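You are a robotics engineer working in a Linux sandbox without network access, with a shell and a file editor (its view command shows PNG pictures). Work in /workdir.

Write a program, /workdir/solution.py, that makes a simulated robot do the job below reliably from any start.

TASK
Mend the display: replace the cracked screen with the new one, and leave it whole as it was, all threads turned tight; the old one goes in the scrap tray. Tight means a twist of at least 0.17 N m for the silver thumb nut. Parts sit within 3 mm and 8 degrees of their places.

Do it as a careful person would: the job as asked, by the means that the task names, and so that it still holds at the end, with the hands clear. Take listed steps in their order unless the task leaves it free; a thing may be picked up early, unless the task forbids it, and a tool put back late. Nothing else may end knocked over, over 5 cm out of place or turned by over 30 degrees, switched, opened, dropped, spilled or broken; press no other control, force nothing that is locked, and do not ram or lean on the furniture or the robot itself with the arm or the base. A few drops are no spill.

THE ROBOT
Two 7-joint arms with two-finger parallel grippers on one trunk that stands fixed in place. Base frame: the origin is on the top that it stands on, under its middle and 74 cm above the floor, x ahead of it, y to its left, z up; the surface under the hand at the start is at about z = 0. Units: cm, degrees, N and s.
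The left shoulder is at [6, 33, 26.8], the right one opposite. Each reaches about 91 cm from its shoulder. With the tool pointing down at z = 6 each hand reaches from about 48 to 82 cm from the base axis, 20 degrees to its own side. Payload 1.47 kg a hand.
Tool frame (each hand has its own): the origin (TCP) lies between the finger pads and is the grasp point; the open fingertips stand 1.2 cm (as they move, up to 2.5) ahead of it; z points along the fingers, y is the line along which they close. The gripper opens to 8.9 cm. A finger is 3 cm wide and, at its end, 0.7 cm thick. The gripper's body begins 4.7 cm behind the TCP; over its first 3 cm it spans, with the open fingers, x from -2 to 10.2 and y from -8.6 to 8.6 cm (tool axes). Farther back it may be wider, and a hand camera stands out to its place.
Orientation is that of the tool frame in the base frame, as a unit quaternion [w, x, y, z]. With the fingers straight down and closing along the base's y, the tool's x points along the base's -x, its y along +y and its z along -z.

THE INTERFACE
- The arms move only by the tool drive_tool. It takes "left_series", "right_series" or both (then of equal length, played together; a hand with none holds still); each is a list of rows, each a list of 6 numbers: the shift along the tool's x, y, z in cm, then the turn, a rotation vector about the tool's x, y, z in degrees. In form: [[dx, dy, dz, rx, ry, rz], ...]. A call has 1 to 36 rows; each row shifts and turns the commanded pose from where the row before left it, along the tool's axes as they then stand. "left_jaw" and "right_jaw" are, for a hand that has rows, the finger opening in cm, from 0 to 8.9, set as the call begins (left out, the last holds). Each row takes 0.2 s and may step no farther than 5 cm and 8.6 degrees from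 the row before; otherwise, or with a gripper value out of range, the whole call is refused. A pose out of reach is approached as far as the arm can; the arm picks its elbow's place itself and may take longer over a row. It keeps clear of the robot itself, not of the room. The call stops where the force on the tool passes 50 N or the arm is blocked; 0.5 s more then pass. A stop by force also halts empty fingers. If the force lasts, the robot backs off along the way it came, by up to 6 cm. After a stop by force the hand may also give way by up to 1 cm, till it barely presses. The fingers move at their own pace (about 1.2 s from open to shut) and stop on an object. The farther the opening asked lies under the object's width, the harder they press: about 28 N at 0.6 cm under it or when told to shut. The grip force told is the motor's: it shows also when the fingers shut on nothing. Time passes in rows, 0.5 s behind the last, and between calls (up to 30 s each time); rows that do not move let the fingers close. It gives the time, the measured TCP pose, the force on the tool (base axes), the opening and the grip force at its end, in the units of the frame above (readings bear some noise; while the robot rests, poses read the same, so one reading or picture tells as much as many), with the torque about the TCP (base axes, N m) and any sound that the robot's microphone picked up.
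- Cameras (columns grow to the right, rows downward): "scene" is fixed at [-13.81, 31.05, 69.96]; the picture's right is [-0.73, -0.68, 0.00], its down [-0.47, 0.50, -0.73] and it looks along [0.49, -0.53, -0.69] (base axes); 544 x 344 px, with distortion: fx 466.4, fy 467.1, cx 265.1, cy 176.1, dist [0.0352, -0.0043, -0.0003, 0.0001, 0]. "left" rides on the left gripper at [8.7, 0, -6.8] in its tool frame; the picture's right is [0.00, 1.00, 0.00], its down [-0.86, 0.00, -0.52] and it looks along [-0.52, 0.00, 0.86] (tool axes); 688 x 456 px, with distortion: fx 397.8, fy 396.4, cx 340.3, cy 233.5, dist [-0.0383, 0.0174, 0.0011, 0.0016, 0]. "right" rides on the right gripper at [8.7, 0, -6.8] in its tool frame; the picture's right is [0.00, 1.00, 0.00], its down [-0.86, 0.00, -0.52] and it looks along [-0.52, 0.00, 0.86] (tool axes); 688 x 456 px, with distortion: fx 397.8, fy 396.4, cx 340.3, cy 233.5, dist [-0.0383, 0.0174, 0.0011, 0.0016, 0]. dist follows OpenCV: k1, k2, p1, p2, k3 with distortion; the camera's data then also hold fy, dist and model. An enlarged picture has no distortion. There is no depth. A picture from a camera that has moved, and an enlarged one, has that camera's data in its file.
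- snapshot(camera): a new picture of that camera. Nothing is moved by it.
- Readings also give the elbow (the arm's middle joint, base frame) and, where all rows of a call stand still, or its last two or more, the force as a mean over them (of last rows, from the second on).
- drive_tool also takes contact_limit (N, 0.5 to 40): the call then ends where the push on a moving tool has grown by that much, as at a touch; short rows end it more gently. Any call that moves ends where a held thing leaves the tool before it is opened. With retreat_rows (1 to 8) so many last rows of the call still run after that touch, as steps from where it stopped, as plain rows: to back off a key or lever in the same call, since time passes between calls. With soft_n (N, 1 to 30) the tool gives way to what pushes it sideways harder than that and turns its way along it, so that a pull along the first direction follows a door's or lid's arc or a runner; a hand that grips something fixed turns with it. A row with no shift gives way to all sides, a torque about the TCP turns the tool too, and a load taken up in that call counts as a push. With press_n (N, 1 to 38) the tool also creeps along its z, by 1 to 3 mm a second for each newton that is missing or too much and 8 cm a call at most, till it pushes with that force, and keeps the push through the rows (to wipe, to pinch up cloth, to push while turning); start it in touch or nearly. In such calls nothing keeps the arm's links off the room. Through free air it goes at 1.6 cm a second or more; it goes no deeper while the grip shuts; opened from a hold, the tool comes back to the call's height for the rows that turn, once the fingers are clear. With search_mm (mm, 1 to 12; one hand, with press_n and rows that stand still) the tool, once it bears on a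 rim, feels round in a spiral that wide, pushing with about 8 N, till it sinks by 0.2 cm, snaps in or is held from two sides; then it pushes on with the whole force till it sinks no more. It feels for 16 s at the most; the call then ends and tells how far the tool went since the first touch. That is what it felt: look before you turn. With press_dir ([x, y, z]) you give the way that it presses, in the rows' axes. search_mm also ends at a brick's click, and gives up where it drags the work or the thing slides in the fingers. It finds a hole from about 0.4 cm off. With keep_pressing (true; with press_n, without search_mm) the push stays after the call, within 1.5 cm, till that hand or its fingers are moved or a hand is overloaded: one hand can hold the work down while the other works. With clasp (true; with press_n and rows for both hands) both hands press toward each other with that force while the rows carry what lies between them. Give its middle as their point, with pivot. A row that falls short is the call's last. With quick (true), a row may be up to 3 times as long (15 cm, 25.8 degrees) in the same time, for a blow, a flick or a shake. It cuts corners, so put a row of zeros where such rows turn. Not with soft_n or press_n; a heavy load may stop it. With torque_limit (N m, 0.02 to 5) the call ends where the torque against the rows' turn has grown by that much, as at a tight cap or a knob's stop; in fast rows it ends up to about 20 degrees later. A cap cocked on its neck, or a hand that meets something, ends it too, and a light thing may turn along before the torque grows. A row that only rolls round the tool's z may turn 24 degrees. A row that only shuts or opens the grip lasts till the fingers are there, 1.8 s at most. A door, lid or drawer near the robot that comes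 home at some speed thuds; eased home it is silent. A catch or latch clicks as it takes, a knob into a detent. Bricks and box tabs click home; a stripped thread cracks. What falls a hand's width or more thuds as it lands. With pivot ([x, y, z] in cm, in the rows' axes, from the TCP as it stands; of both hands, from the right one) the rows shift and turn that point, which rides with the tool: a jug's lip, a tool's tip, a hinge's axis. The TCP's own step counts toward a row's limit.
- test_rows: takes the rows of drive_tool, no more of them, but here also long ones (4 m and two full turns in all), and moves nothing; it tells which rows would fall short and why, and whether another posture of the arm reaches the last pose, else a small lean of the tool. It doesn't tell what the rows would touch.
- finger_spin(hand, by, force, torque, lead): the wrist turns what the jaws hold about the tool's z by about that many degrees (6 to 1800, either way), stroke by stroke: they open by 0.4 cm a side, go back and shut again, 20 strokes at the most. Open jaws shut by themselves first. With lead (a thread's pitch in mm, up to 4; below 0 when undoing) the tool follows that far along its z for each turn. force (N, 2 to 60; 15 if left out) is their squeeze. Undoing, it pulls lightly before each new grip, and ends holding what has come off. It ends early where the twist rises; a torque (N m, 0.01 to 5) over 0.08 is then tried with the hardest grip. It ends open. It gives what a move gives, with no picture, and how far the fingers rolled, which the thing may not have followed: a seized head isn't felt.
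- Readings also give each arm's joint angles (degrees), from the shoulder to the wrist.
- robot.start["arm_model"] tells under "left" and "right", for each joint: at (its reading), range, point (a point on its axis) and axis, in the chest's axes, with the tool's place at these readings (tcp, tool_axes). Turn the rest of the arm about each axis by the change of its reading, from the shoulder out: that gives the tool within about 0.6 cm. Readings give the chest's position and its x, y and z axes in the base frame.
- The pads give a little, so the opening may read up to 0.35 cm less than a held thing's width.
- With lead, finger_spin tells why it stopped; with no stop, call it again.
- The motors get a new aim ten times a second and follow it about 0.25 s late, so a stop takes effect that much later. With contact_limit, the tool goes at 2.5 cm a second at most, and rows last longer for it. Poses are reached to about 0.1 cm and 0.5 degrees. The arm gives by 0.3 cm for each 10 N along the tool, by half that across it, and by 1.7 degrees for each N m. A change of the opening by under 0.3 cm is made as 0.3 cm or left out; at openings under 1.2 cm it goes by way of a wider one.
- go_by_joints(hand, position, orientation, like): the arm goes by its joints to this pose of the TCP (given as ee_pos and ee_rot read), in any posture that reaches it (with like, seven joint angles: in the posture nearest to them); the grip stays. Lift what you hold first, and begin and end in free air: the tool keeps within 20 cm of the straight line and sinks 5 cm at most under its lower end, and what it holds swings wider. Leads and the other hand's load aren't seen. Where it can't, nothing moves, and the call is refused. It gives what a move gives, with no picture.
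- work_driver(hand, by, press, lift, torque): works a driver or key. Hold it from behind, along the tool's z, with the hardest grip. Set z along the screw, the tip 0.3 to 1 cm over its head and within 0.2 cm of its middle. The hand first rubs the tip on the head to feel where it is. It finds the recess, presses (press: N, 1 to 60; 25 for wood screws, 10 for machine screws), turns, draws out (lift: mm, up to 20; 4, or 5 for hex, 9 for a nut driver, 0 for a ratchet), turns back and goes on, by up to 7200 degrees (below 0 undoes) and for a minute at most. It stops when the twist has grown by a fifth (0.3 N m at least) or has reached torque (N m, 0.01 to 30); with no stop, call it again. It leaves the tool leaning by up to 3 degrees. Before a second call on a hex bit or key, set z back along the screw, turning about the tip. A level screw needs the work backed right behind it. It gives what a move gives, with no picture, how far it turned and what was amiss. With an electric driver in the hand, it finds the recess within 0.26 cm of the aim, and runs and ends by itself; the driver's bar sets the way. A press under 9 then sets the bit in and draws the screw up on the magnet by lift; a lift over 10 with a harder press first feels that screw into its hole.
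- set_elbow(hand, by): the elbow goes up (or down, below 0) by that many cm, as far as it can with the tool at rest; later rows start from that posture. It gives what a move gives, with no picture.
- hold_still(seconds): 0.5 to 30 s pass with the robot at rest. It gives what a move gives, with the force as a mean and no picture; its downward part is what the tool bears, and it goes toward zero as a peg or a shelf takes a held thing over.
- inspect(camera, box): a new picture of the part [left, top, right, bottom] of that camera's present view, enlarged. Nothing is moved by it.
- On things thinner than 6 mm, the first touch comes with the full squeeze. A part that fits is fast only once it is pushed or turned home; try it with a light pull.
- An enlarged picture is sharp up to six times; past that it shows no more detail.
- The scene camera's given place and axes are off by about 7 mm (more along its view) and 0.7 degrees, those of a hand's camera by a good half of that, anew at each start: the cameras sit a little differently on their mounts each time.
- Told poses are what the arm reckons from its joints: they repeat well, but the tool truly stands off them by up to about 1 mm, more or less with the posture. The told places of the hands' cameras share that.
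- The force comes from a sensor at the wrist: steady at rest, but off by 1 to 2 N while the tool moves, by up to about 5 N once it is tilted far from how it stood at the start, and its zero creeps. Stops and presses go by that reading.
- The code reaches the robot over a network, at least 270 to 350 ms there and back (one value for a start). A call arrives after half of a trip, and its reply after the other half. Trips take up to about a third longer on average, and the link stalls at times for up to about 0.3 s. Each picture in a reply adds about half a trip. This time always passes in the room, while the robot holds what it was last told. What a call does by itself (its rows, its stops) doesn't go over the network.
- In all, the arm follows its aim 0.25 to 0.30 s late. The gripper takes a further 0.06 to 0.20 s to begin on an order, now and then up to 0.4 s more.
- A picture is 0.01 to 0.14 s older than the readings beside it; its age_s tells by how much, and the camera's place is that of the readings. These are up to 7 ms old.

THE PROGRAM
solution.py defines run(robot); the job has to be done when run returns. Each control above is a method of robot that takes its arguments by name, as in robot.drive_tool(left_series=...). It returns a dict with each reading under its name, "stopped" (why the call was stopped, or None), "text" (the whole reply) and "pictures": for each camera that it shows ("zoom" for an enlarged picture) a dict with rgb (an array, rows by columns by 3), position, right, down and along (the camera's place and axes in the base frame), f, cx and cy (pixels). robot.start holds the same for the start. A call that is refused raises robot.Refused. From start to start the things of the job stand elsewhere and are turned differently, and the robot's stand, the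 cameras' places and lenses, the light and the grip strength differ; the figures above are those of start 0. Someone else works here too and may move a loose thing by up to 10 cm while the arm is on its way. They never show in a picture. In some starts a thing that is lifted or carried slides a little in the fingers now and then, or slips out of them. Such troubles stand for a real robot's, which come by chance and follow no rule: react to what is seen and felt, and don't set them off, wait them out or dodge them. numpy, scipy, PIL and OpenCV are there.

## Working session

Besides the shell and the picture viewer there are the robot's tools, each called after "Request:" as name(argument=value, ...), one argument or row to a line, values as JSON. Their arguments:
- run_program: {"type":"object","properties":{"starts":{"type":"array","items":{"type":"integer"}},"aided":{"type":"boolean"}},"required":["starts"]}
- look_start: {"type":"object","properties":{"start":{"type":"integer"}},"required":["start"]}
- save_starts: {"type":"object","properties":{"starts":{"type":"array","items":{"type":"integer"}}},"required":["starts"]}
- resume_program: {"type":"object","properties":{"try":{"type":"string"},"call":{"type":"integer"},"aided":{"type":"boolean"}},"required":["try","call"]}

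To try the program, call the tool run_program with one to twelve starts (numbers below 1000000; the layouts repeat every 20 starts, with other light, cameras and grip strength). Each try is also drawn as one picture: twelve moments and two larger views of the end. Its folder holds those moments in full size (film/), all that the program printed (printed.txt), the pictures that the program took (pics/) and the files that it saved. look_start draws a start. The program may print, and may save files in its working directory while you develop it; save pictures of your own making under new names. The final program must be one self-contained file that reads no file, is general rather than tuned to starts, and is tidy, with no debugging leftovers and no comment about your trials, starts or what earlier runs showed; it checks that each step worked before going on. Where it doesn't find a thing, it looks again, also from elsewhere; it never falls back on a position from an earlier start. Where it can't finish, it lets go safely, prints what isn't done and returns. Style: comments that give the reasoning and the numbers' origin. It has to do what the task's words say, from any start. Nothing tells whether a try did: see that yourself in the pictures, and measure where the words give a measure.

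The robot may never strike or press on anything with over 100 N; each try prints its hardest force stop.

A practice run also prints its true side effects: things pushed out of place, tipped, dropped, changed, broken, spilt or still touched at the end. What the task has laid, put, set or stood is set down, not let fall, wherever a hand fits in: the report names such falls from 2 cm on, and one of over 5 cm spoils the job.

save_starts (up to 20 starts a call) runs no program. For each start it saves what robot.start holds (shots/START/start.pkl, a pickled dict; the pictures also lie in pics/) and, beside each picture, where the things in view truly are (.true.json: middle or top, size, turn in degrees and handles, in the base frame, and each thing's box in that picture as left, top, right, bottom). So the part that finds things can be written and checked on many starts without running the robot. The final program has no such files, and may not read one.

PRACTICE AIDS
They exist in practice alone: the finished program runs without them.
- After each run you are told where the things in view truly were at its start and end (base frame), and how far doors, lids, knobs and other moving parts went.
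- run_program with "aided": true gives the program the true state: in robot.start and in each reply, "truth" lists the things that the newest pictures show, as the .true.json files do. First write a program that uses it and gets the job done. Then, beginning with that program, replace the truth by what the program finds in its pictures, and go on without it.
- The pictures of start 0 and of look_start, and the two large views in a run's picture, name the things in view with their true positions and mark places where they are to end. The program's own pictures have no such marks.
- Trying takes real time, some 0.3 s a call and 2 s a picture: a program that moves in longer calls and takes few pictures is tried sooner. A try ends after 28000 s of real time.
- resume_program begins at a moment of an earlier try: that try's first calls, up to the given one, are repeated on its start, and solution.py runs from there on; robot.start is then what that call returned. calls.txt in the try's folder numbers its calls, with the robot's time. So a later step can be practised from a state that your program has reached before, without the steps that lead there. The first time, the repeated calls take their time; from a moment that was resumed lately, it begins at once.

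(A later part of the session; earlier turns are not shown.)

```bash
cd /workdir/w; sed -n 1,450p p4_job.py
```

```text
# ---------------------------------------------------------------- the bench

CLEARANCE = 1.3     # under a carried thing; a longer slide in the fingers would end in a drop anyway
SLACK = 0.35        # between each open finger and what it is about to take
SNUG = 0.17         # the same once the fingers are round it: little more than their smallest step
NUT_OPEN = 3.4      # lets the fingers swing round a nut's corners
SQUEEZE = 1.05      # closing by this much under a thing's width gives the full grip
LEANS = (-30, -20, -10, 0, 15, 30, 45, 60)    # beyond these the hand's body would meet the table
RAIL_TOP, TRAY_FLOOR = 1.2, 0.4
PITCH, TURNS = 0.1, 6    # the studs' thread, and how often a nut turns between its start and its seat
TIGHT = 0.27             # N m; 0.17 is asked, the reading wavers by 0.02 and the thread bears 0.4


class Part:
    """A loose thing: where it was last seen, and its height in the finished display."""

    def __init__(self, name, shape, pose, seat, stud=0.0):
        self.name, self.shape, self.pose = name, shape, pose
        self.seat = [stud, 0, seat]
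        self.length, self.width, self.height = shape.size
        self.is_nut = shape is NUT
        self.faces = {NUT: [TUMBLED_NUT], SCREEN: [SCREEN, SCREEN_BACK]}.get(shape, [shape])    # after a fall
        self.rim = 1.0 if self.is_nut else self.height    # how tall the sides are that the fingers hold
        # How far past the top of those sides the fingers reach at best; things slide by up to 0.7 in them.
        self.full_grip = 1.35 if self.is_nut else min(self.rim + 0.65, 1.25)
        self.in_hand = None     # its place and axes in the tool's frame while it is held
        self.just_sought = False

    def hull(self):
        """The points on which it may rest. A plate's last 2 mm are left out, so that it may abut things."""
        if not self.is_nut:
            return underside(self, margin=-0.2, step=0.7)
        turn = np.radians(np.arange(0, 360, 30))
        return np.array([(radius * np.cos(a), radius * np.sin(a), z)
                         for radius, z in ((0.7, 0), (1.16, 0.5), (1.16, 1.5)) for a in turn])

    def on_table(self):
        return self.pose[2] < 0.15 and tilt(self.pose) < 3

    def waist(self):
        return to_base(self.pose, [0, 0, self.height - self.rim / 2])

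    def overlap(self, place, axes):
        """How far past the top of its sides the fingers reach with the tool at this pose."""
        return (place - self.waist()) @ axes[:, 2] + fingertip(self.width) + self.rim / 2

    def held_pose(self, place, axes):
        return pose_of(place + axes @ self.in_hand[0], axes @ self.in_hand[1])

    def note_grip(self, arm, pose):
        """Keeps where it sits in the hand. The jaws centre and square it across themselves."""
        place, axes = arm.measured()
        turn = axes.T @ frame(pose)
        side = np.array([0, 1 if self.is_nut or turn[1, 1] > 0 else -1, 0])
        up = turn[:, 2] * [1, 0, 1] / np.hypot(turn[0, 2], turn[2, 2])
        self.in_hand = (axes.T @ (pose[:3] - place)) * [1, 0, 1], np.c_[np.cross(side, up), side, up]

    def is_held(self, arm):
        return self.in_hand is not None and arm.opening() > self.width - 0.35

    def check_held(self, arm):
        if not self.is_held(arm):
            raise Trouble("it is no longer in the fingers")

    def held_turned(self):
        return bool(self.in_hand[1][1, 1] < 0)

    def tool_for(self, pose):
        """The tool's place and axes that bring it, as it is held, to this pose."""
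        axes = frame(pose) @ self.in_hand[1].T
        return pose[:3] - axes @ self.in_hand[0], axes


class Relief:
    """The heights of what is known to stand on the table, on a 1 mm grid up to 75 cm from the base."""

    AXIS = np.arange(-750, 750, dtype=np.float32) / 10

    def __init__(self, foot):
        """Begins with the leaflet, which rises 26.5 cm over 19.3 cm from its foot (an x for each y)."""
        self.grid = np.clip((self.AXIS[:, None] - np.float32(foot)) * np.float32(26.5 / 19.3), 0, 26.5)

    @staticmethod
    def cells(points):
        return np.clip(np.int32(np.round(np.asarray(points)[..., :2] * 10 + 750)), 0, 1499)

    def add(self, pose, xs, ys, top):
        """A box in the pose's axes, with its top at that height in them."""
        points = to_base(pose, [(x, y, top) for x in np.arange(xs[0], xs[1] + 0.03, 0.06)
                                for y in np.arange(ys[0], ys[1] + 0.03, 0.06)])
        np.maximum.at(self.grid, tuple(self.cells(points).T), points[:, 2])

    def add_part(self, part, pose):
        x, y = part.length / 2, part.width / 2
        if part.shape is not BEZEL:
            return self.add(pose, (-x, x), (-y, y), part.height)
        for side in (-1, 1):
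            self.add(pose, sorted((3.2 * side, x * side)), (-y, y), part.height)
            self.add(pose, (-x, x), sorted((2.3 * side, y * side)), part.height)

    def under(self, points):
        cells = self.cells(points)
        return self.grid[cells[..., 0], cells[..., 1]]

    def gap(self, points):
        """How far the lowest of these points is above what lies under it."""
        return (points[..., 2] - self.under(points)).min(-1, initial=np.inf)


def lattice(xs, ys, z, step=0.3):
    """Points that cover a rectangle, edges included."""
    along = [np.linspace(low, high, int(np.ceil((high - low) / step)) + 1) for low, high in (xs, ys)]
    return np.stack(np.meshgrid(*along, [z]), -1).reshape(-1, 3)


def underside(part, margin=0.0, step=0.3):
    x, y = part.length / 2 + margin, part.width / 2 + margin
    return lattice((-x, x), (-y, y), 0, step)


def hand_points(width, slack=SLACK):
    """Points on a hand about a thing of this width, open by slack or shut, in the tool's frame.
    A finger is 0.7 thick at its end and twice that from 0.9 higher up."""
    finger = np.vstack([lattice((-1.5, 1.5), (width / 2 + 0.15, width / 2 + slack + thick), fingertip(width) - up, 0.2)
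                        for up, thick in ((0, 0.75), (0.85, 1.45))])
    body = [lattice((back, 10.2), (-8.6, 8.6), z, 1.0) for back, z in ((-2, -4.7), (-5, -10))]
    wrist = lattice((-12.5, 12.5), (-6, 6), -24.7, 2.0)    # it is 5 cm thick and cranked by 7.6 cm
    return np.vstack([finger, finger * [1, -1, 1], *body, wrist])


def has_room(part, pose, relief):
    """Whether a hand could take a part that lay level at this pose, with 2 mm to spare on each side."""
    height = fingertip(part.width) + min(part.height - 0.3, 0.5)
    return relief.gap(to_base(pose, hand_points(part.width, SLACK + 0.2) @ FLIP + height * UP)) > 0


def slant(axis):
    """Degrees between an axis and the vertical."""
    return np.degrees(np.arccos(np.clip(axis[2], -1, 1)))


def landing_cost(nut, place, axes, lean):
    """How badly a fallen nut, gripped with the tool at this pose, would land when set down with that lean:
    by the slant that it is left with, and by how far it falls if a finger meets the table first."""
    turn = down(0, lean) @ axes.T
    lowest = ((to_base(nut.pose, nut.hull()) - place) @ turn[2]).min()
    finger = min(down(0, lean)[2] @ [x, 0, fingertip(nut.width)] for x in (-1.5, 1.5))
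    return max(slant(turn @ frame(nut.pose)[:, 2]), 10) / 10 + 3 * max(lowest - finger, 0)


# ---------------------------------------------------------------- the job

class Job:
    def __init__(self, robot):
        self.left, self.right = Arm(robot, "left", swivel=0), Arm(robot, "right", swivel=20)
        self.parts, self.attempt = [], 0
        self.undone = ["take off the nuts, the bezel and the window", "put the cracked screen in the scrap tray",
                       "fit the new screen, the window and the bezel", "put on the nuts and tighten them"]

    def do(self):
        self.survey()
        for part in (*self.nuts, self.bezel, self.window):
            self.persist(self.lay, self.left, part, self.parking[part])
        self.undone.pop(0)
        self.scrap()
        self.undone.pop(0)
        for part in (self.new, self.window, self.bezel):
            self.persist(self.fit, self.left, part)
        self.undone.pop(0)
        for nut in self.nuts:
            self.persist(self.screw_on, self.left, nut)
        for nut in self.nuts:
            self.persist(self.tighten, self.left, nut)
        self.inspect()
        self.undone.pop(0)

    def persist(self, step, arm, part, *more):
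        """Tries a step until it works. After a trouble it frees the hand and seeks the part anew."""
        for self.attempt in range(15):
            try:
                if self.attempt:
                    self.let_go(arm, part)
                    self.seek(arm, part)
                    if not part.is_nut:
                        self.check_neighbours(arm, part)
                return step(arm, part, *more)
            except Trouble as trouble:
                print(f"{part.name}: {trouble}; trying again")
        raise GiveUp(f"no attempt with the {part.name} worked")

    # ------------------------------------------------------------ getting to know the bench

    def park_right(self):
        """Folds the right arm up high, where it leaves the whole bench to the left one."""
        self.right.rise(24)
        self.right.swing_far([0, -22, 0, 78, 0, 100, self.right.read("joint angles")[6]])

    def survey(self):
        arm = self.left
        self.park_right()
        # The leaflet stands 26.5 high, so the hand turns round above that.
        arm.rise(35)
        arm.move([30, arm.place[1], 35], down(90))
        views, found = [], {}
        for place in ([38, -14, 33], [38, 0, 35], [36, -26, 31], [48, -10, 36]):
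            arm.hover(place, down(180))
            views.append(arm.look())
            arm.lens.learn_table(views[0])
            middle = flat(place[0] - 10, place[1], 0, 90)
            self.display, match = locate(views[-1:], CLOSED, middle, [25, 18, 0, 90, 0, 0])
            if match >= CLOSED.sure - 0.2:    # the camera's mount is not yet known
                break
        else:
            raise GiveUp("the display was not found")
        self.lookout = arm.place, arm.axes
        self.display = self.calibrate(arm, CLOSED, self.display)
        self.jig = self.display
        self.overview = views[-1]
        self.rack = self.find_fixture(RACK, "rack", flat(*self.display[:2], 0, 0), [20, 28, 0, 90, 0, 0])
        self.tray = self.find_fixture(TRAY, "scrap tray", flat(*self.display[:2], 0, 180), [20, 28, 0, 90, 0, 0])
        self.leaflet = self.find_leaflet()

        def stacked(name, shape, seat, stud=0.0):
            return Part(name, shape, shifted(self.display, [stud, 0, seat]), seat, stud)

        self.nuts = [stacked("first nut", NUT, 4.2, -STUD_X), stacked("second nut", NUT, 4.2, STUD_X)]
        self.bezel, self.window = stacked("bezel", BEZEL, 3.4), stacked("window", WINDOW, 3.0)
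        self.old = stacked("cracked screen", SCREEN, 2.2)
        on_rack = shifted(self.rack, [0, 0, RAIL_TOP, 90])
        self.new = Part("new screen", SCREEN, on_rack, 2.2)
        self.parts = [*self.nuts, self.bezel, self.window, self.old, self.new]
        self.new.pose, match = locate([self.overview], SCREEN, on_rack, [2, 9, 0, 180, 0, 0])
        self.new.pose = self.new.pose if match >= SCREEN.sure else on_rack
        arm.hover([*self.new.pose[:2], HOVER], down(self.display[3]))
        if not self.recognise(arm, self.new):
            self.seek(arm, self.new)
        self.plan_places()

    def calibrate(self, arm, shape, pose):
        """Learns the error of the camera's mount, and with it the thing's true pose, from views
        at several heights and headings: only the right mount makes them all agree."""
        marks = np.array([[x, 0, shape.size[2]] for x in (-STUD_X, STUD_X)])
        for _ in range(3):
            views, seen = [], []
            for height, yaw in ((16, 180), (13, 135), (13, 60), (19, 90), (11, 90)):
                try:
                    arm.hover([*pose[:2], height], down(yaw))
                except Trouble:
                    continue
                view = arm.look()
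                found, match = locate([view], shape, pose, [2, 2, 1.2, 5, 0, 0])
                if match >= shape.sure:
                    views.append(view)
                    seen.append(view.project(to_base(found, marks)))
            if len(views) < 3:
                continue

            def miss(x):
                points = to_base(shifted(pose, [x[6], x[7], 0, x[8]]), marks)
                # The mount is off by about 0.4 cm and 0.4 degrees.
                return np.r_[np.ravel([view.project(points, x[:6]) for view in views]) - np.ravel(seen), x[:6] / 0.4]

            x = least_squares(miss, np.zeros(9), loss="soft_l1").x
            arm.lens.error = x[:6]
            pose, share = refine(views, shape, shifted(pose, [x[6], x[7], 0, x[8]]), [0.5, 0.5, 0, 2, 0, 0], arm.lens)
            if share >= 0.7:
                return pose
        raise GiveUp(f"the views of the {arm.hand} camera do not agree")

    def find_fixture(self, shape, name, guess, spread):
        """Finds the rack or the tray in the overview, or failing that from either side of it."""
        view = self.overview
        for aside in (12, -12, None):
            pose, match = locate([view], shape, guess, spread)
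            if match >= shape.sure:
                return pose
            if aside:
                self.left.hover(self.lookout[0] + [0, aside, 0], self.lookout[1])
                view = self.left.look()
        raise GiveUp(f"the {name} was not found")

    def find_leaflet(self):
        """For each y, where the bare table ends beyond the rack, less 4 mm for the overview's error.
        What the overview doesn't show counts as taken."""
        xs = self.rack[0] + np.arange(10.8, 25, 0.1)
        ground = np.stack(np.broadcast_arrays(xs, Relief.AXIS[:, None], 0), -1)
        return xs[0] + 0.1 * np.cumprod(self.overview.bare(ground), 1).sum(1) - 0.4

    def relief(self, *without, studs=True):
        relief = Relief(self.leaflet)
        relief.add(self.jig, (-8.15, 8.15), (-4.45, 4.45), 0.6)
        relief.add(self.jig, (-7.2, 7.2), (-3.6, 3.6), 1.4)
        relief.add(self.display, (-6.6, 6.6), (-3, 3), 2.2)
        for x in (-STUD_X, STUD_X) * studs:
            relief.add(self.display, (x - 0.3, x + 0.3), (-0.3, 0.3), STUD_TOP)
        relief.add(self.rack, (-10, 10), (-5, 5), 0.3)
        relief.add(self.tray, (-9.5, 9.5), (-6, 6), TRAY_FLOOR)
        for side in (-1, 1):
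            relief.add(self.rack, (-10, 10), sorted((3.2 * side, 4 * side)), RAIL_TOP)
            relief.add(self.tray, (-9.5, 9.5), sorted((5.5 * side, 6 * side)), 2.2)
            relief.add(self.tray, sorted((9 * side, 9.5 * side)), (-6, 6), 2.2)
        for part in self.parts:
            if part not in without:
                relief.add_part(part, part.pose)
        return relief

    def plan_places(self):
        """Chooses where each part waits and how the cracked screen gets to the tray."""
        # The rack has room for three plates with 1.75 cm between them for a finger. It is filled from its
        # far end, so that no plate is carried over another.
        first, relief = to_own(self.rack, self.new.pose[:3])[0], self.relief()
        self.parking = {}
        for part, step in ((self.new, 0), (self.window, 7.15), (self.bezel, 14.7)):
            x = first - np.copysign(step, first)
            slot = shifted(self.rack, [x, 0, RAIL_TOP, 90])
            if abs(x) < 9.2 and (part is self.new or has_room(part, slot, relief)):
                self.parking[part] = slot
        # Inside the tray's walls, screen and open fingers have 2 cm to spare along it and 1 cm across.
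        spots = [shifted(self.tray, [x, y, TRAY_FLOOR]) for y in (0, -0.9, 0.9) for x in (0, -1.8, 1.8)]
        spots = [(arm, spot) for arm in (self.left, self.right) for spot in spots if self.in_reach(arm, spot)]
        if not spots:
            raise GiveUp("neither arm reaches the tray")
        self.scrap_arm, self.scrap_spot = spots[0]
        # Other places lie beside the display, on the side away from the robot. Where the cracked
        # screen changes hands there, it gets the tray's end and the nuts keep to the rack's.
        by_both = self.scrap_arm is self.right
        if by_both:
            self.parking[self.old] = self.bare_spot(self.old, relief, [-6.5, -9.5], self.left, self.right)
        for part in (self.window, self.bezel, *self.nuts[::-1]):
            if part not in self.parking:
                self.parking[part] = self.bare_spot(part, relief, [10 if by_both else part.seat[0], -8], self.left)

    @staticmethod
    def in_reach(arm, pose):
        return arm.has_space(pose) and all(arm.reaches(np.array([*pose[:2], z]), down(pose[3])) for z in (3, HOVER))

    def bare_spot(self, part, relief, wish, *arms):
        """Takes the pose nearest to wish (along and across the display) where the overview shows
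        bare table for the part and for the fingers beside it."""
        room = lattice((-part.length / 2 - 1, part.length / 2 + 1), (-part.width / 2 - 1.8, part.width / 2 + 1.8), 0)
        for offset in sorted(lattice((-24, 24), (-18, 18), 0, 0.5), key=np.linalg.norm):
            pose = shifted(self.display, offset + [*wish, 0])
            points = to_base(pose, room)
            if (not relief.under(points).any() and self.overview.bare(points).all()
                    and has_room(part, pose, relief) and all(self.in_reach(arm, pose) for arm in arms)):
                relief.add_part(part, pose)
                return pose
        raise GiveUp(f"there is no room to put the {part.name} down")

    # ------------------------------------------------------------ finding parts

    def on_studs(self, part):
        off = to_own(self.display, part.pose[:3]) - part.seat
        square = part.is_nut or abs(wrap(part.pose[3] - self.display[3], 180)) < 3
        return np.hypot(off[0], off[1]) < 0.45 and square and tilt(part.pose) == 0

    def recognise(self, arm, part):
        """Looks whether a level part is still about where it was, and notes its exact pose."""
        play = 0.3 if self.on_studs(part) else 1.0
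        pose, match = locate([arm.look()], part.shape, part.pose, [play, play, 0, 0 if part.is_nut else 7 * play, 0, 0])
        if match >= part.shape.sure:
            part.pose = pose
        return match >= part.shape.sure

    def check_unmoved(self, arm, part):
        """A leaning part, or one that was just seen from several sides, gains nothing from one more picture."""
        if tilt(part.pose) == 0 and not self.recognise(arm, part) and not part.just_sought:
            raise Trouble("it is not where it was")

    def confirm(self, arm, part, goal):
        """Sees that a part lies at goal: from above or, where that leaves a doubt, from several sides."""
        part.pose = flat(*part.pose[:2], goal[2], part.pose[3])
        if not self.recognise(arm, part):
            self.seek(arm, part)
        if apart(part.pose, goal) > 1.5 or abs(part.pose[2] - goal[2]) > 0.25 or tilt(part.pose) > 0:
            raise Trouble("it does not lie where it was put")

    def settler(self, part, *ignored):
        """For search: lets poses of the part sink onto the bench, and tells which would stay so,
        being borne on every side of the middle. A stud may bear a plate or go through it."""
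        bench, with_studs = self.relief(part, *ignored, studs=False), self.relief(part, *ignored)
        hull = np.float32(part.hull())
        twins = [other.pose for other in self.parts if other is not part and other.faces == part.faces]

        def settle(poses):
            heights, stay = [], []
            for batch in np.array_split(poses, len(poses) // 1000 + 1):
                lean, turn = (np.float32(frame(batch * angles).swapaxes(1, 2))
                              for angles in ([0, 0, 0, 0, 1, 1], [0, 0, 0, 1, 0, 0]))
                leaning = hull @ lean
                points = leaning @ turn + np.float32(batch[:, None, :3] * [1, 1, 0])
                heights.append(-bench.gap(points))
                borne = points[..., 2] + heights[-1][:, None] - with_studs.under(points) < 0.6
                off = leaning - leaning.mean(1, keepdims=True)
                sides = [side * off[..., k] > -0.3 for k in (0, 1) for side in (-1, 1)]
                stay.append(np.all([(borne & side).any(1) for side in sides], 0))
            alone = [np.hypot(*(poses[:, :2] - twin[:2]).T) > 1.5 for twin in twins]
            return np.concatenate(heights), np.all([np.concatenate(stay), *alone], 0)

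        return settle

    def whereabouts(self, part, wide):
        """Where a lost part may be, as (guess, spread, settle) for search: level and up to 12 cm off,
        leaning on something near where it fell, or hanging on the studs."""
        last, settle = flat(*part.pose[:4]), self.settler(part)
        hanging = (STUD_TOP - part.seat[2]) / 2
        on_studs = shifted(self.display, np.add(part.seat, [0, 0, hanging]))
        if part.is_nut:
            return [(last, [12, 12, 0, 0, 0, 0], settle), (on_studs, [0.3, 0.3, hanging, 0, 0, 0], None),
                    (last + [0, 0, 0, 0, 0, 90], [12 if wide else 7] * 2 + [0, 180, 0, 90], settle)]
        any_yaw = 180 if SCREEN in part.faces else 90
        on_studs[3] = last[3] - wrap(last[3] - self.display[3], 180)
        # A plate that lies level where a nut stood has pushed that nut away.
        return [(last, [12, 12, 0, any_yaw, 0, 0], self.settler(part, *self.nuts)),
                (on_studs, [2, 2, hanging + 0.2, 20, 8, 12], None),
                (last, [10, 10, 0, any_yaw, 35, 60] if wide else [6, 6, 0, 35, 35, 60], settle)]

    def look_round(self, arm, point, height):
        """Views from several sides. For the leaflet's sake the hand stays 4 cm short of its foot,
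        and ahead of the display it keeps its camera on the robot's side."""
        point = [min(point[0], self.leaflet[Relief.cells(point)[1]] - 4), point[1]]
        ahead = arm is self.left and point[0] > self.display[0] + 6
        return arm.look_round(point, height, (-20, 35, 90) if ahead else (20, 90, 145, 200))

    def seek(self, arm, part):
        """Finds a part that has been moved or has fallen, however it lies: first from high up, then from close by.
        A match that is only just sure stands unless a wider search finds a better one."""
        close = [0.6, 0.6, 0.6, 40, 25, 25] if part.is_nut else [0.6, 0.6, 0.6, 5, 5, 10]
        sure, results = part.faces[0].sure, [(part.pose, 0.0, part.shape)]
        for height, wide in ((18, False), (24, True), (15, True)):
            views = self.look_round(arm, part.pose, height)
            found = [(*locate(views, face, *place), face)
                     for face in part.faces[:1 + wide] for place in self.whereabouts(part, wide) if views]
            for pose, match, face in sorted(found, key=lambda result: -result[1])[:2]:
                views = self.look_round(arm, pose, HOVER) if match >= 0.78 * sure else []
                # From afar it is hard to tell on which side of a nut's head its hub is.
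                guesses = [pose, np.r_[to_base(pose, [0, 0, 2]), pose[3:] + [0, 0, 180]]][:1 + part.is_nut]
                results += [(*locate(views, face, guess, close), face) for guess in guesses if views]
                if max(result[1] for result in results) >= sure + 0.12:
                    break
            pose, match, face = max(results, key=lambda result: result[1])
            if match >= sure + 0.12 * (not wide):
                part.shape = NUT if part.is_nut else face
                part.pose, part.just_sought = self.levelled(part, pose), True
                return
        raise GiveUp(f"the {part.name} was not found")

    def check_neighbours(self, arm, part):
```

```bash
cd /workdir/w; sed -n 451,882p p4_job.py
```

```text
        """A plate that fell or was dragged may have pushed a waiting part aside, or may hide it."""
        for other in self.parts:
            if other is not part and not self.on_studs(other) and apart(other.pose, part.pose) < 10:
                with contextlib.suppress(Trouble, GiveUp):
                    arm.hover([*other.pose[:2], HOVER], down(self.display[3]), 8.9)
                    if tilt(other.pose) > 0 or not self.recognise(arm, other):
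                        self.seek(arm, other)
                other.just_sought = False

    def levelled(self, part, pose):
        """A pose that is level within the camera's error is taken as level, and as resting on what is under it."""
        off = to_own(self.display, pose[:3]) - part.seat
        if part is self.window and np.hypot(*off[:2]) < 0.6 and off[2] < 0.35 and tilt(pose) < 8:
            # In its seat the screen's edges blur the window's, so the error is far greater there.
            return shifted(self.display, [*part.seat, 180 * (abs(wrap(pose[3] - self.display[3])) > 90)])
        level = flat(*pose[:3], self.display[3] if part.is_nut else pose[3])
        floor = self.settler(part, *self.nuts)(level[None])[0][0]
        rests = abs(pose[2] - floor) < 0.18
        level[2] = floor if rests else pose[2]
        # The edge of a thing beside it can tilt a plate's fit by 4 degrees, but hardly lifts its middle.
        return level if tilt(pose) < (12 if part.is_nut else 5.5 if rests else 2) else pose

    def find_studs(self, arm, opening=7.0):
        """Measures the studs anew: the case has 1 mm of play in its jig and a hole has as little."""
        arm.hover([*self.display[:2], HOVER], down(self.display[3]), opening)
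        for _ in range(2):
            pose, match = locate([arm.look()], STUDS, self.display, [0.25, 0.25, 0, 2, 0, 0])
            if match >= STUDS.sure:
                self.display = pose
                return

    # ------------------------------------------------------------ taking, carrying and setting down

    def attitudes(self, part):
        """The tool axes with which a part can be gripped."""
        if not part.is_nut:
            return [frame(part.pose) @ down(turn) for turn in (0, 180)]
        if tilt(part.pose) == 0:
            return [down(self.display[3] + turn) for turn in range(-120, 180, 15)]
        # The fingers must close across a fallen nut's axis.
        axis = frame(part.pose)[:, 2]
        toward = np.degrees(np.arctan2(axis[1], axis[0]))
        yaws = range(-30, 270, 30) if slant(axis) > 168 else (toward, toward + 180)
        return [down(yaw, lean) for yaw in yaws for lean in LEANS[:-1]]

    def plan_grip(self, arm, part, *ignored):
        """The best pose (place, axes) for the open hand round a part, 1 mm clear of all else, or None.
        A deep grip outlasts a slide in the fingers, and one at the middle hangs level."""
        relief, hand = self.relief(part, *ignored), hand_points(part.width)
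        stations = (0, 0.4, 0.9) if part.is_nut else (0, 1.5, 3, 4.5, 5.5)
        chance = np.random.default_rng(self.attempt)    # so that a grip that has failed is not tried for ever
        options = []
        for axes, along in itertools.product(self.attitudes(part), np.union1d(stations, np.negative(stations))):
            for overlap in np.arange(part.full_grip, 0.24, -0.1):
                place = part.waist() + axes @ [along, 0, overlap - part.rim / 2 - fingertip(part.width)]
                if all(relief.gap(place + (hand - back * UP) @ axes.T) > 0.09 for back in (0, 1, 2, 4)):
                    cost = 0.2 * abs(along) - overlap + abs(heading(axes) - self.display[3]) / 200
                    if part.is_nut and tilt(part.pose) > 0:
                        cost += min(landing_cost(part, place, axes, lean) for lean in LEANS)
                    options.append((cost + 0.15 * max(self.attempt - 2, 0) * chance.random(), place, axes))
        return arm.cheapest(options)

    def take(self, arm, part):
        """Grips a part. One that lies badly is first put right."""
        opening, loose = part.width + 2 * SLACK, not self.on_studs(part)
        if part.is_nut and not loose:
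            return self.unscrew(arm, part)
        if not loose:
            # The studs show more sharply than a plate on them does.
            self.find_studs(arm, opening)
            part.pose = flat(*self.display[:2], part.pose[2], part.pose[3] - wrap(part.pose[3] - self.display[3], 180))
        grip = self.plan_grip(arm, part)
        if grip is None:
            self.make_room(arm, part)
            raise Trouble("there was no room for the fingers")
        place, axes = to_own(part.pose, grip[0]), frame(part.pose).T @ grip[1]

        def approach(back):
            return to_base(part.pose, place - back * axes[:, 2]), frame(part.pose) @ axes

        if loose:
            arm.hover([*approach(5)[0][:2], HOVER], down(heading(grip[1])), opening)
            self.check_unmoved(arm, part)
        arm.follow(line((arm.place, arm.axes), approach(5), 3) + line(approach(5), approach(2), 1.5))
        if loose:
            self.check_unmoved(arm, part)
            arm.move(*approach(2))
        part.just_sought = False
        if arm.move(*approach(0), step=0.4, contact_limit=5) and part.overlap(*arm.measured()) < 0.2:
            raise Trouble("the fingers met something")
        # Drawn in, the fingers fit into narrower gaps, and they feel their way as deep as there is room.
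        deeper = part.full_grip - part.overlap(arm.place, arm.axes)
        if deeper > 0.15:
            arm.move(arm.place + deeper * arm.axes[:, 2], jaw=part.width + 2 * SNUG, step=0.1, contact_limit=2.5)
        arm.grip(part.width - SQUEEZE)
        if abs(arm.opening() - part.width) > 0.25:
            raise Trouble("the fingers did not close on it")
        part.note_grip(arm, part.pose)
        if part.is_nut and tilt(part.pose) > 0:
            self.stand_up(arm, part)
            raise Trouble("it had fallen over")

    def stand_up(self, arm, nut):
        """Sets a fallen nut down with the hand leaning so as to leave it as upright as can be. From under
        38 degrees it falls onto its hub; one that was upside down comes to lie on its side first."""
        costs = {lean: landing_cost(nut, *arm.measured(), lean) for lean in LEANS}
        head, spot = nut.in_hand[0] + nut.in_hand[1][:, 2], self.parking[nut]
        nut.in_hand = head + [0, 0, 1.3], FLIP    # it travels like a ball under the upright hand
        self.carry(arm, nut, spot)
        relief, hand = self.relief(nut), hand_points(nut.width)
        options = []
        for yaw, lean in itertools.product(range(0, 241, 20), LEANS):
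            axes = down(yaw, lean)
            place = spot[:3] + 2.2 * UP - axes @ head
            points = place + hand @ axes.T
            if relief.gap(points) > 0.2 and relief.gap(points[points[:, 2] > 3]) > 1.5:
                options.append((costs[lean] + abs(yaw - 110) / 500, place, axes))
        place, axes = arm.cheapest(options) or (arm.place, arm.axes)
        arm.rise(place[2] + 3)
        arm.move(place + 3 * UP, axes)
        arm.move(place, step=1.0)
        arm.move(place - 2 * UP, step=0.15, contact_limit=2.5)
        self.release(arm, nut)

    def make_room(self, arm, part):
        """Frees a part that can't be gripped. The surer way is to move a nut, where that is all it takes."""
        nut_first = not part.is_nut and self.plan_grip(arm, part, *self.nuts)
        if not any(way(arm, part) for way in ((self.move_nut, self.drag) if nut_first else (self.drag, self.move_nut))):
            raise Trouble("it lies where the fingers can't take it")

    def move_nut(self, arm, part):
        """Moves the nearest waiting nut away from a plate, and tells whether there was one to move."""
        level = flat(*part.pose[:4])
        for nut in [] if part.is_nut else sorted(self.nuts, key=lambda nut: apart(nut.pose, level)):
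            near = (np.abs(to_own(level, nut.pose[:3])[:2]) < [12, 7]).all()
            if near and not self.on_studs(nut) and self.plan_grip(arm, nut):
                relief, here = self.relief(nut), to_own(self.display, nut.pose[:3])[:2]
                relief.add(level, (-10, 10), (-4.2, 4.2), 1.0)    # what is near, less the nut's own room
                for other, spot in self.parking.items():
                    if other is not nut:
                        relief.add_part(other, spot)
                try:
                    self.parking[nut] = self.bare_spot(nut, relief, here, arm, self.left)
                except GiveUp:
                    continue
                self.persist(self.lay, arm, nut, self.parking[nut])
                return True
        return False

    def ways_out(self, arm, part):
        """Slides that bring a part to lie level, in reach and with room for the fingers, shortest first.
        It may sink on the way but not climb."""
        level = flat(*part.pose[:3], self.display[3] + wrap(part.pose[3] - self.display[3], 180))
        shifts = lattice((-12, 12), (0, 0) if part.on_table() else (-9, 9), 0, 0.5) @ frame(level).T
        shifts = np.array(sorted(shifts[np.linalg.norm(shifts, axis=1) > 0.9], key=np.linalg.norm))
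        ends = level + np.c_[shifts, 0 * shifts]
        ends[:, 2], stays = self.settler(part)(ends)
        relief, below = self.relief(part), to_base(part.pose, part.hull())
        below = below[below[:, 2] > relief.under(below) - 0.25]    # the rest touch already
        stations = (0, -3, 3, -5, 5) if part.on_table() and not part.is_nut else (0,)
        for shift, end in zip(shifts[stays], ends[stays]):
            grips = [shifted(end, [along]) for along in stations]
            if (relief.gap(below + np.linspace([0, 0, 0], shift, 25)[:, None]).min() > -0.25
                    and any(has_room(part, grip, relief) and self.in_reach(arm, grip) for grip in grips)):
                yield shift

    def drag(self, arm, part):
        """Slides a part free with the fingertips, and tells whether there was a way. They slip on it sooner than it
        slips on the table, so there they push it by an end. Elsewhere they press on it, spread lest it turn."""
        opening = 0 if part.on_table() or part.is_nut else 7.5
        relief, hand = self.relief(part), hand_points(opening)
        across = frame(part.pose)[:, 1]
        for shift in self.ways_out(arm, part):
            if part.on_table():
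                way = shift / np.linalg.norm(shift)
                tips, travel = part.pose[:3] - (part.length / 2 + 1.4) * way, shift + 0.7 * way
            else:
                # Pressing on a slope would wedge the part tighter, so the tips reach 0.4 over its top edge.
                upper = np.sign(across[2]) * (abs(across[2]) > 0.15)
                tips = to_base(part.pose, [0, upper * part.width / 2, part.height]) - 1.1 * upper * across * [1, 1, 0]
                travel = shift
            place = tips + fingertip(opening) * UP
            options = [(-relief.gap(place + travel + hand[hand[:, 2] < -4] @ axes.T), place, axes)
                       for axes in (down(part.pose[3] - 90), down(part.pose[3] + 90))]
            pose = arm.cheapest([option for option in options if relief.gap(place + hand @ option[2].T) > -0.1])
            if pose is not None:
                break
        else:
            return False
        arm.hover([*place[:2], HOVER], pose[1], opening)
        arm.move(place + UP)
        arm.move(place - UP, step=0.2, contact_limit=2.5)
        arm.move(arm.place + travel, step=0.1, press_n=4.5)
        part.pose = flat(*(part.pose[:3] + shift), part.pose[3])
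        arm.rise(HOVER)
        return True

    def carry(self, arm, part, goal):
        """Lifts the part and brings it over goal, no higher than the way needs: should it slip,
        it falls the least. It passes the studs lengthwise, so that it would not roll off them."""
        relief, below = self.relief(part), underside(part, margin=1.0)
        start = part.held_pose(arm.place, arm.axes)
        lift = CLEARANCE
        if tilt(start) > 2:
            # A leaning part goes straight up, off any stud, before it is turned level.
            arm.rise(arm.place[2] + max(0.5 - relief.gap(to_base(start, below)), CLEARANCE), step=0.5)
            start, lift = part.held_pose(arm.place, arm.axes), 0
        stops = [start, goal]
        for here, there in ((start, goal), (goal, start)):
            along = to_own(self.display, there[:3])[0]
            if not part.is_nut and apart(here, self.display) < 1 and abs(along) > 13:
                stops.insert(1, flat(*shifted(self.display, [13 * np.sign(along)])[:3], here[3]))
        tools = [part.tool_for(flat(*stop[:2], 0, stop[3])) for stop in stops]
        way = tools[:1] + [pose for a, b in zip(tools, tools[1:]) for pose in line(a, b, 2.0)]
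        need = np.array([relief.under(to_base(part.held_pose(*pose), below)).max() + CLEARANCE for pose in way])
        need[0] = max(need[0], start[2] + lift)
        # Each height holds for a row before and after it, since rows cut corners; slopes are 1.5 cm a row.
        rows_off = np.abs(np.arange(len(way))[:, None] - np.arange(len(way)))
        heights = (need - 1.5 * np.maximum(rows_off - 1, 0)).max(1)
        way = [(place + height * UP, axes) for (place, axes), height in zip(way, heights)]
        arm.follow(line((arm.place, arm.axes), way[0], 0.5) + way)
        part.check_held(arm)

    def lower(self, arm, part, goal, step):
        """Lowers the part until it, or a fingertip that reaches below it, touches. Gives how much higher
        than foreseen the hand has stayed: more than nothing if the part has caught or has slid down."""
        place, axes = part.tool_for(goal)
        arm.move([*arm.place[:2], place[2] - 0.4], step=step, contact_limit=2.5)
        part.check_held(arm)
        return arm.place[2] - place[2] + min(self.relief(part).gap(place + hand_points(part.width, 0) @ axes.T), 0)

    def set_down(self, arm, part, goal):
        # Either way round will do, so the hand ends with the goal's own heading.
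        goal = shifted(goal, [0, 0, 0, 180 * part.held_turned()])
        self.carry(arm, part, goal)
        self.lower(arm, part, goal, 0.12)
        self.release(arm, part)

    def release(self, arm, part):
        if part.in_hand is not None:
            part.pose, part.in_hand = part.held_pose(*arm.measured()), None
        arm.grip(min(max(arm.opening(), part.width) + 2 * (SLACK if part.is_nut else SNUG), 8.9))
        if slant(-arm.axes[:, 2]) > 3:
            with contextlib.suppress(OutOfReach):
                arm.move(arm.place - 4 * arm.axes[:, 2])
        arm.rise(HOVER)

    def let_go(self, arm, part):
        """Frees the hand after a trouble. A part that is still held goes to its waiting place, or else the table."""
        if not part.is_held(arm):
            return self.release(arm, part)
        spot = self.parking.get(part)
        if spot is None or apart(arm.place, spot) < 2:
            spot = self.bare_spot(part, self.relief(part), [0, -10], arm)
        self.set_down(arm, part, spot)

    def lay(self, arm, part, goal):
        """Moves a part to a resting place and sees that it lies there."""
        self.take(arm, part)
        self.set_down(arm, part, goal)
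        self.confirm(arm, part, goal)

    def pass_on(self, arm, part):
        """Lays a part down for the right hand. One that has slipped and can't be gripped here is left to it."""
        if not (part.on_table() and self.in_reach(self.right, part.pose)) or self.plan_grip(arm, part):
            self.lay(arm, part, self.parking[part])

    def discard(self, arm, part):
        """Lays a part in the tray, unless it has slipped and lies flat in there already."""
        if tilt(part.pose) > 0 or apart(part.pose, self.tray) > 5 or part.pose[2] > TRAY_FLOOR + 0.25:
            self.lay(arm, part, self.scrap_spot)

    def scrap(self):
        """Takes the cracked screen to the tray, by way of the right hand where the left can't reach."""
        self.left.hover([*self.display[:2], HOVER], down(self.display[3]))
        view = self.left.look()
        ways = [locate([view], SCREEN, shifted(self.display, [*self.old.seat, turn]), [0.3, 0.3, 0, 2, 0, 0])
                for turn in (0, 180)]
        self.slot_turned = ways[1][1] > ways[0][1]
        self.old.pose = ways[int(self.slot_turned)][0]
        if self.scrap_arm is self.left:
            return self.persist(self.discard, self.left, self.old)
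        self.persist(self.pass_on, self.left, self.old)
        self.left.hover([30, 15, 35], down(90))
        place = np.array([*self.old.pose[:2], 28])
        joints = self.right.joints_for(place, down(90))
        if joints is None:
            raise GiveUp("the right arm does not get above the cracked screen")
        self.right.swing_far(joints, place, down(90))
        self.right.lens.learn_table(self.right.look())
        self.old.pose = self.calibrate(self.right, self.old.shape, self.old.pose)
        self.persist(self.discard, self.right, self.old)
        self.park_right()

    # ------------------------------------------------------------ studs and nuts

    def over_studs(self, arm, part, seat):
        """Fetches a part and lowers it over the studs to the height seat, feeling for the holes if it catches."""
        if part.shape is SCREEN_BACK:
            raise GiveUp(f"the {part.name} lies face down")
        self.find_studs(arm)
        self.take(arm, part)
        # The new screen's slot has to meet the plug as the cracked one's did; the rest fits either way round.
        turned = self.slot_turned if part is self.new else part.held_turned()
        goal = shifted(self.display, [part.seat[0], 0, seat, 180 * turned])
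        self.carry(arm, part, goal)
        # A nut that misses its stud stays only 0.26 higher; a plate that misses stays 1.7 or more higher.
        step, leeway = (0.06, 0.12) if part.is_nut else (0.15, 0.25)
        if self.lower(arm, part, goal, step) < leeway:
            return goal
        for _ in range(2):
            arm.drive([STILL] * 3, press_n=4, search_mm=3)
            sank = "it sank" in (arm.ended or "")
            if self.lower(arm, part, goal, step) < (CLEARANCE if sank or not part.is_nut else leeway):
                return goal
        raise Trouble("it does not go over the studs")

    def fit(self, arm, part):
        goal = self.over_studs(arm, part, part.seat[2])
        self.release(arm, part)
        if part is self.window:
            # Its outline falls on the screen's, so the touch at the seat's height tells more than a picture.
            part.pose = goal
        else:
            self.confirm(arm, part, goal)
        if not self.on_studs(part):
            raise Trouble("it does not lie in its seat")

    def find_nut(self, arm, nut):
        arm.hover([*nut.pose[:2], HOVER], down(self.display[3]), NUT_OPEN)
        self.check_unmoved(arm, nut)
        nut.just_sought = False

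    def begin_strokes(self, arm, nut, way):
        """Puts the open fingers round a nut on its stud, rolled back for the longest stroke that way.
        A stroke is a multiple of 30 degrees, so that each new grip meets two of the twelve flats."""
        arm.move([*nut.pose[:2], nut.pose[2] + 0.35 + fingertip(nut.width)], jaw=NUT_OPEN)
        back, on = arm.free_roll()
        arm.spin(back if way > 0 else on)
        return (on - back) // 30 * 30

    def unscrew(self, arm, nut):
        """Turns a nut off its thread and ends holding it."""
        self.find_nut(arm, nut)
        stroke = self.begin_strokes(arm, nut, -1)
        empty, above = arm.weight(), arm.place[2] - nut.pose[2]
        top = nut.seat[2] + PITCH * TURNS
        for _ in range(int((TURNS + 3) * 360 / stroke)):
            start, height = nut.pose[2], nut.pose[2] + PITCH * stroke / 360
            nut.pose[2] = min(height, top)
            if height < top + 0.02:
                arm.spin(-stroke, start - height, nut.width - SQUEEZE)
            else:
                # The thread lets go when the nut is pulled as it turns. One that still holds lifts
                # an end of the display, which adds 1.6 N or more to the nut's own 0.3 N.
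                arm.spin(30 - stroke, start - height, nut.width - SQUEEZE)
                arm.move(arm.place + 0.25 * UP)
                arm.spin(-30)
                if arm.weight() - empty < 1.15:
                    arm.move(arm.place + 0.5 * UP)
                    if arm.weight() - empty < 1.15:
                        break
                arm.move([*arm.place[:2], top + above])
            arm.spin(stroke, arm.place[2] - nut.pose[2] - above, NUT_OPEN)
        else:
            raise Trouble("it does not come off")
        nut.pose[2] = height + 0.75
        nut.note_grip(arm, nut.pose)
        arm.spin(heading(arm.axes) - self.display[3])

    def screw_on(self, arm, nut):
        """Sets a nut on its stud and runs it down until it meets the bezel."""
        self.over_studs(arm, nut, nut.seat[2] + PITCH * TURNS)
        nut.pose, nut.in_hand = shifted(self.display, [nut.seat[0], 0, nut.seat[2] + PITCH * TURNS]), None
        arm.grip(NUT_OPEN)
        stroke = self.begin_strokes(arm, nut, 1)
        height, sink = arm.place[2], PITCH * stroke / 360
        lowest = height - PITCH * TURNS
        for _ in range(int((TURNS + 3) * 360 / stroke)):
            if arm.spin(stroke, sink, nut.width - SQUEEZE, torque_limit=0.12):
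                break
            height = max(height - sink, lowest)
            arm.spin(-stroke, arm.place[2] - height, NUT_OPEN)
        arm.grip(NUT_OPEN)
        arm.spin(heading(arm.axes) - self.display[3])
        arm.rise(HOVER)
        pose, match = locate([arm.look()], NUT, shifted(self.display, nut.seat), [0.3, 0.3, 0.8, 0, 0, 0])
        if match < NUT.sure or pose[2] > nut.seat[2] + 0.3:
            raise Trouble("it has not run down its thread")
        nut.pose = shifted(self.display, nut.seat)

    def tighten(self, arm, nut):
        """Turns a seated nut on in small steps, each of about 0.02 N m, until the wrist feels it tight."""
        self.find_nut(arm, nut)
        for _ in range(3):
            arm.move([*nut.pose[:2], nut.pose[2] + 0.35 + fingertip(nut.width)], down(135))
            idle = arm.read("wrist_torque")[2]
            arm.grip(0)
            for _ in range(26):
                arm.spin(3)
                if arm.read("wrist_torque")[2] - idle >= TIGHT:
                    return self.release(arm, nut)
            arm.grip(NUT_OPEN)
        raise Trouble("it does not get tight")

    def inspect(self):
        """Withdraws the hand and sees the display whole and the cracked screen in the tray."""
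        self.left.hover(*self.lookout, jaw=8.9)
        view = self.left.look()
        for shape, pose, name in ((CLOSED, self.display, "display"), (self.old.shape, self.old.pose, self.old.name)):
            if locate([view], shape, pose, [0.5, 0.5, 0, 3, 0, 0])[1] < shape.sure:
                print(f"The {name} does not look as it should in the last picture.")

    def abandon(self):
        """Sets down what is still held, right where it is, and lifts the hands clear."""
        for arm in (self.left, self.right):
            if arm.place[2] <= HOVER + 1:
                if arm.read("gripper_force") > 5 and any(part.in_hand is not None for part in self.parts):
                    arm.move([*arm.place[:2], 1.5], step=0.15, contact_limit=2.5)
                arm.grip(min(arm.opening() + 2 * SLACK, 8.9))
                arm.rise(HOVER)


def run(robot):
    job = Job(robot)
    try:
        job.do()
        print("The display is mended.")
    except Exception as reason:    # whatever ends the job, the hands have to let go and rise
        print(f"Stopped: {reason}. Not done: {'; '.join(job.undone)}.")
        with contextlib.suppress(Trouble, robot.Refused):
            job.abandon()
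```

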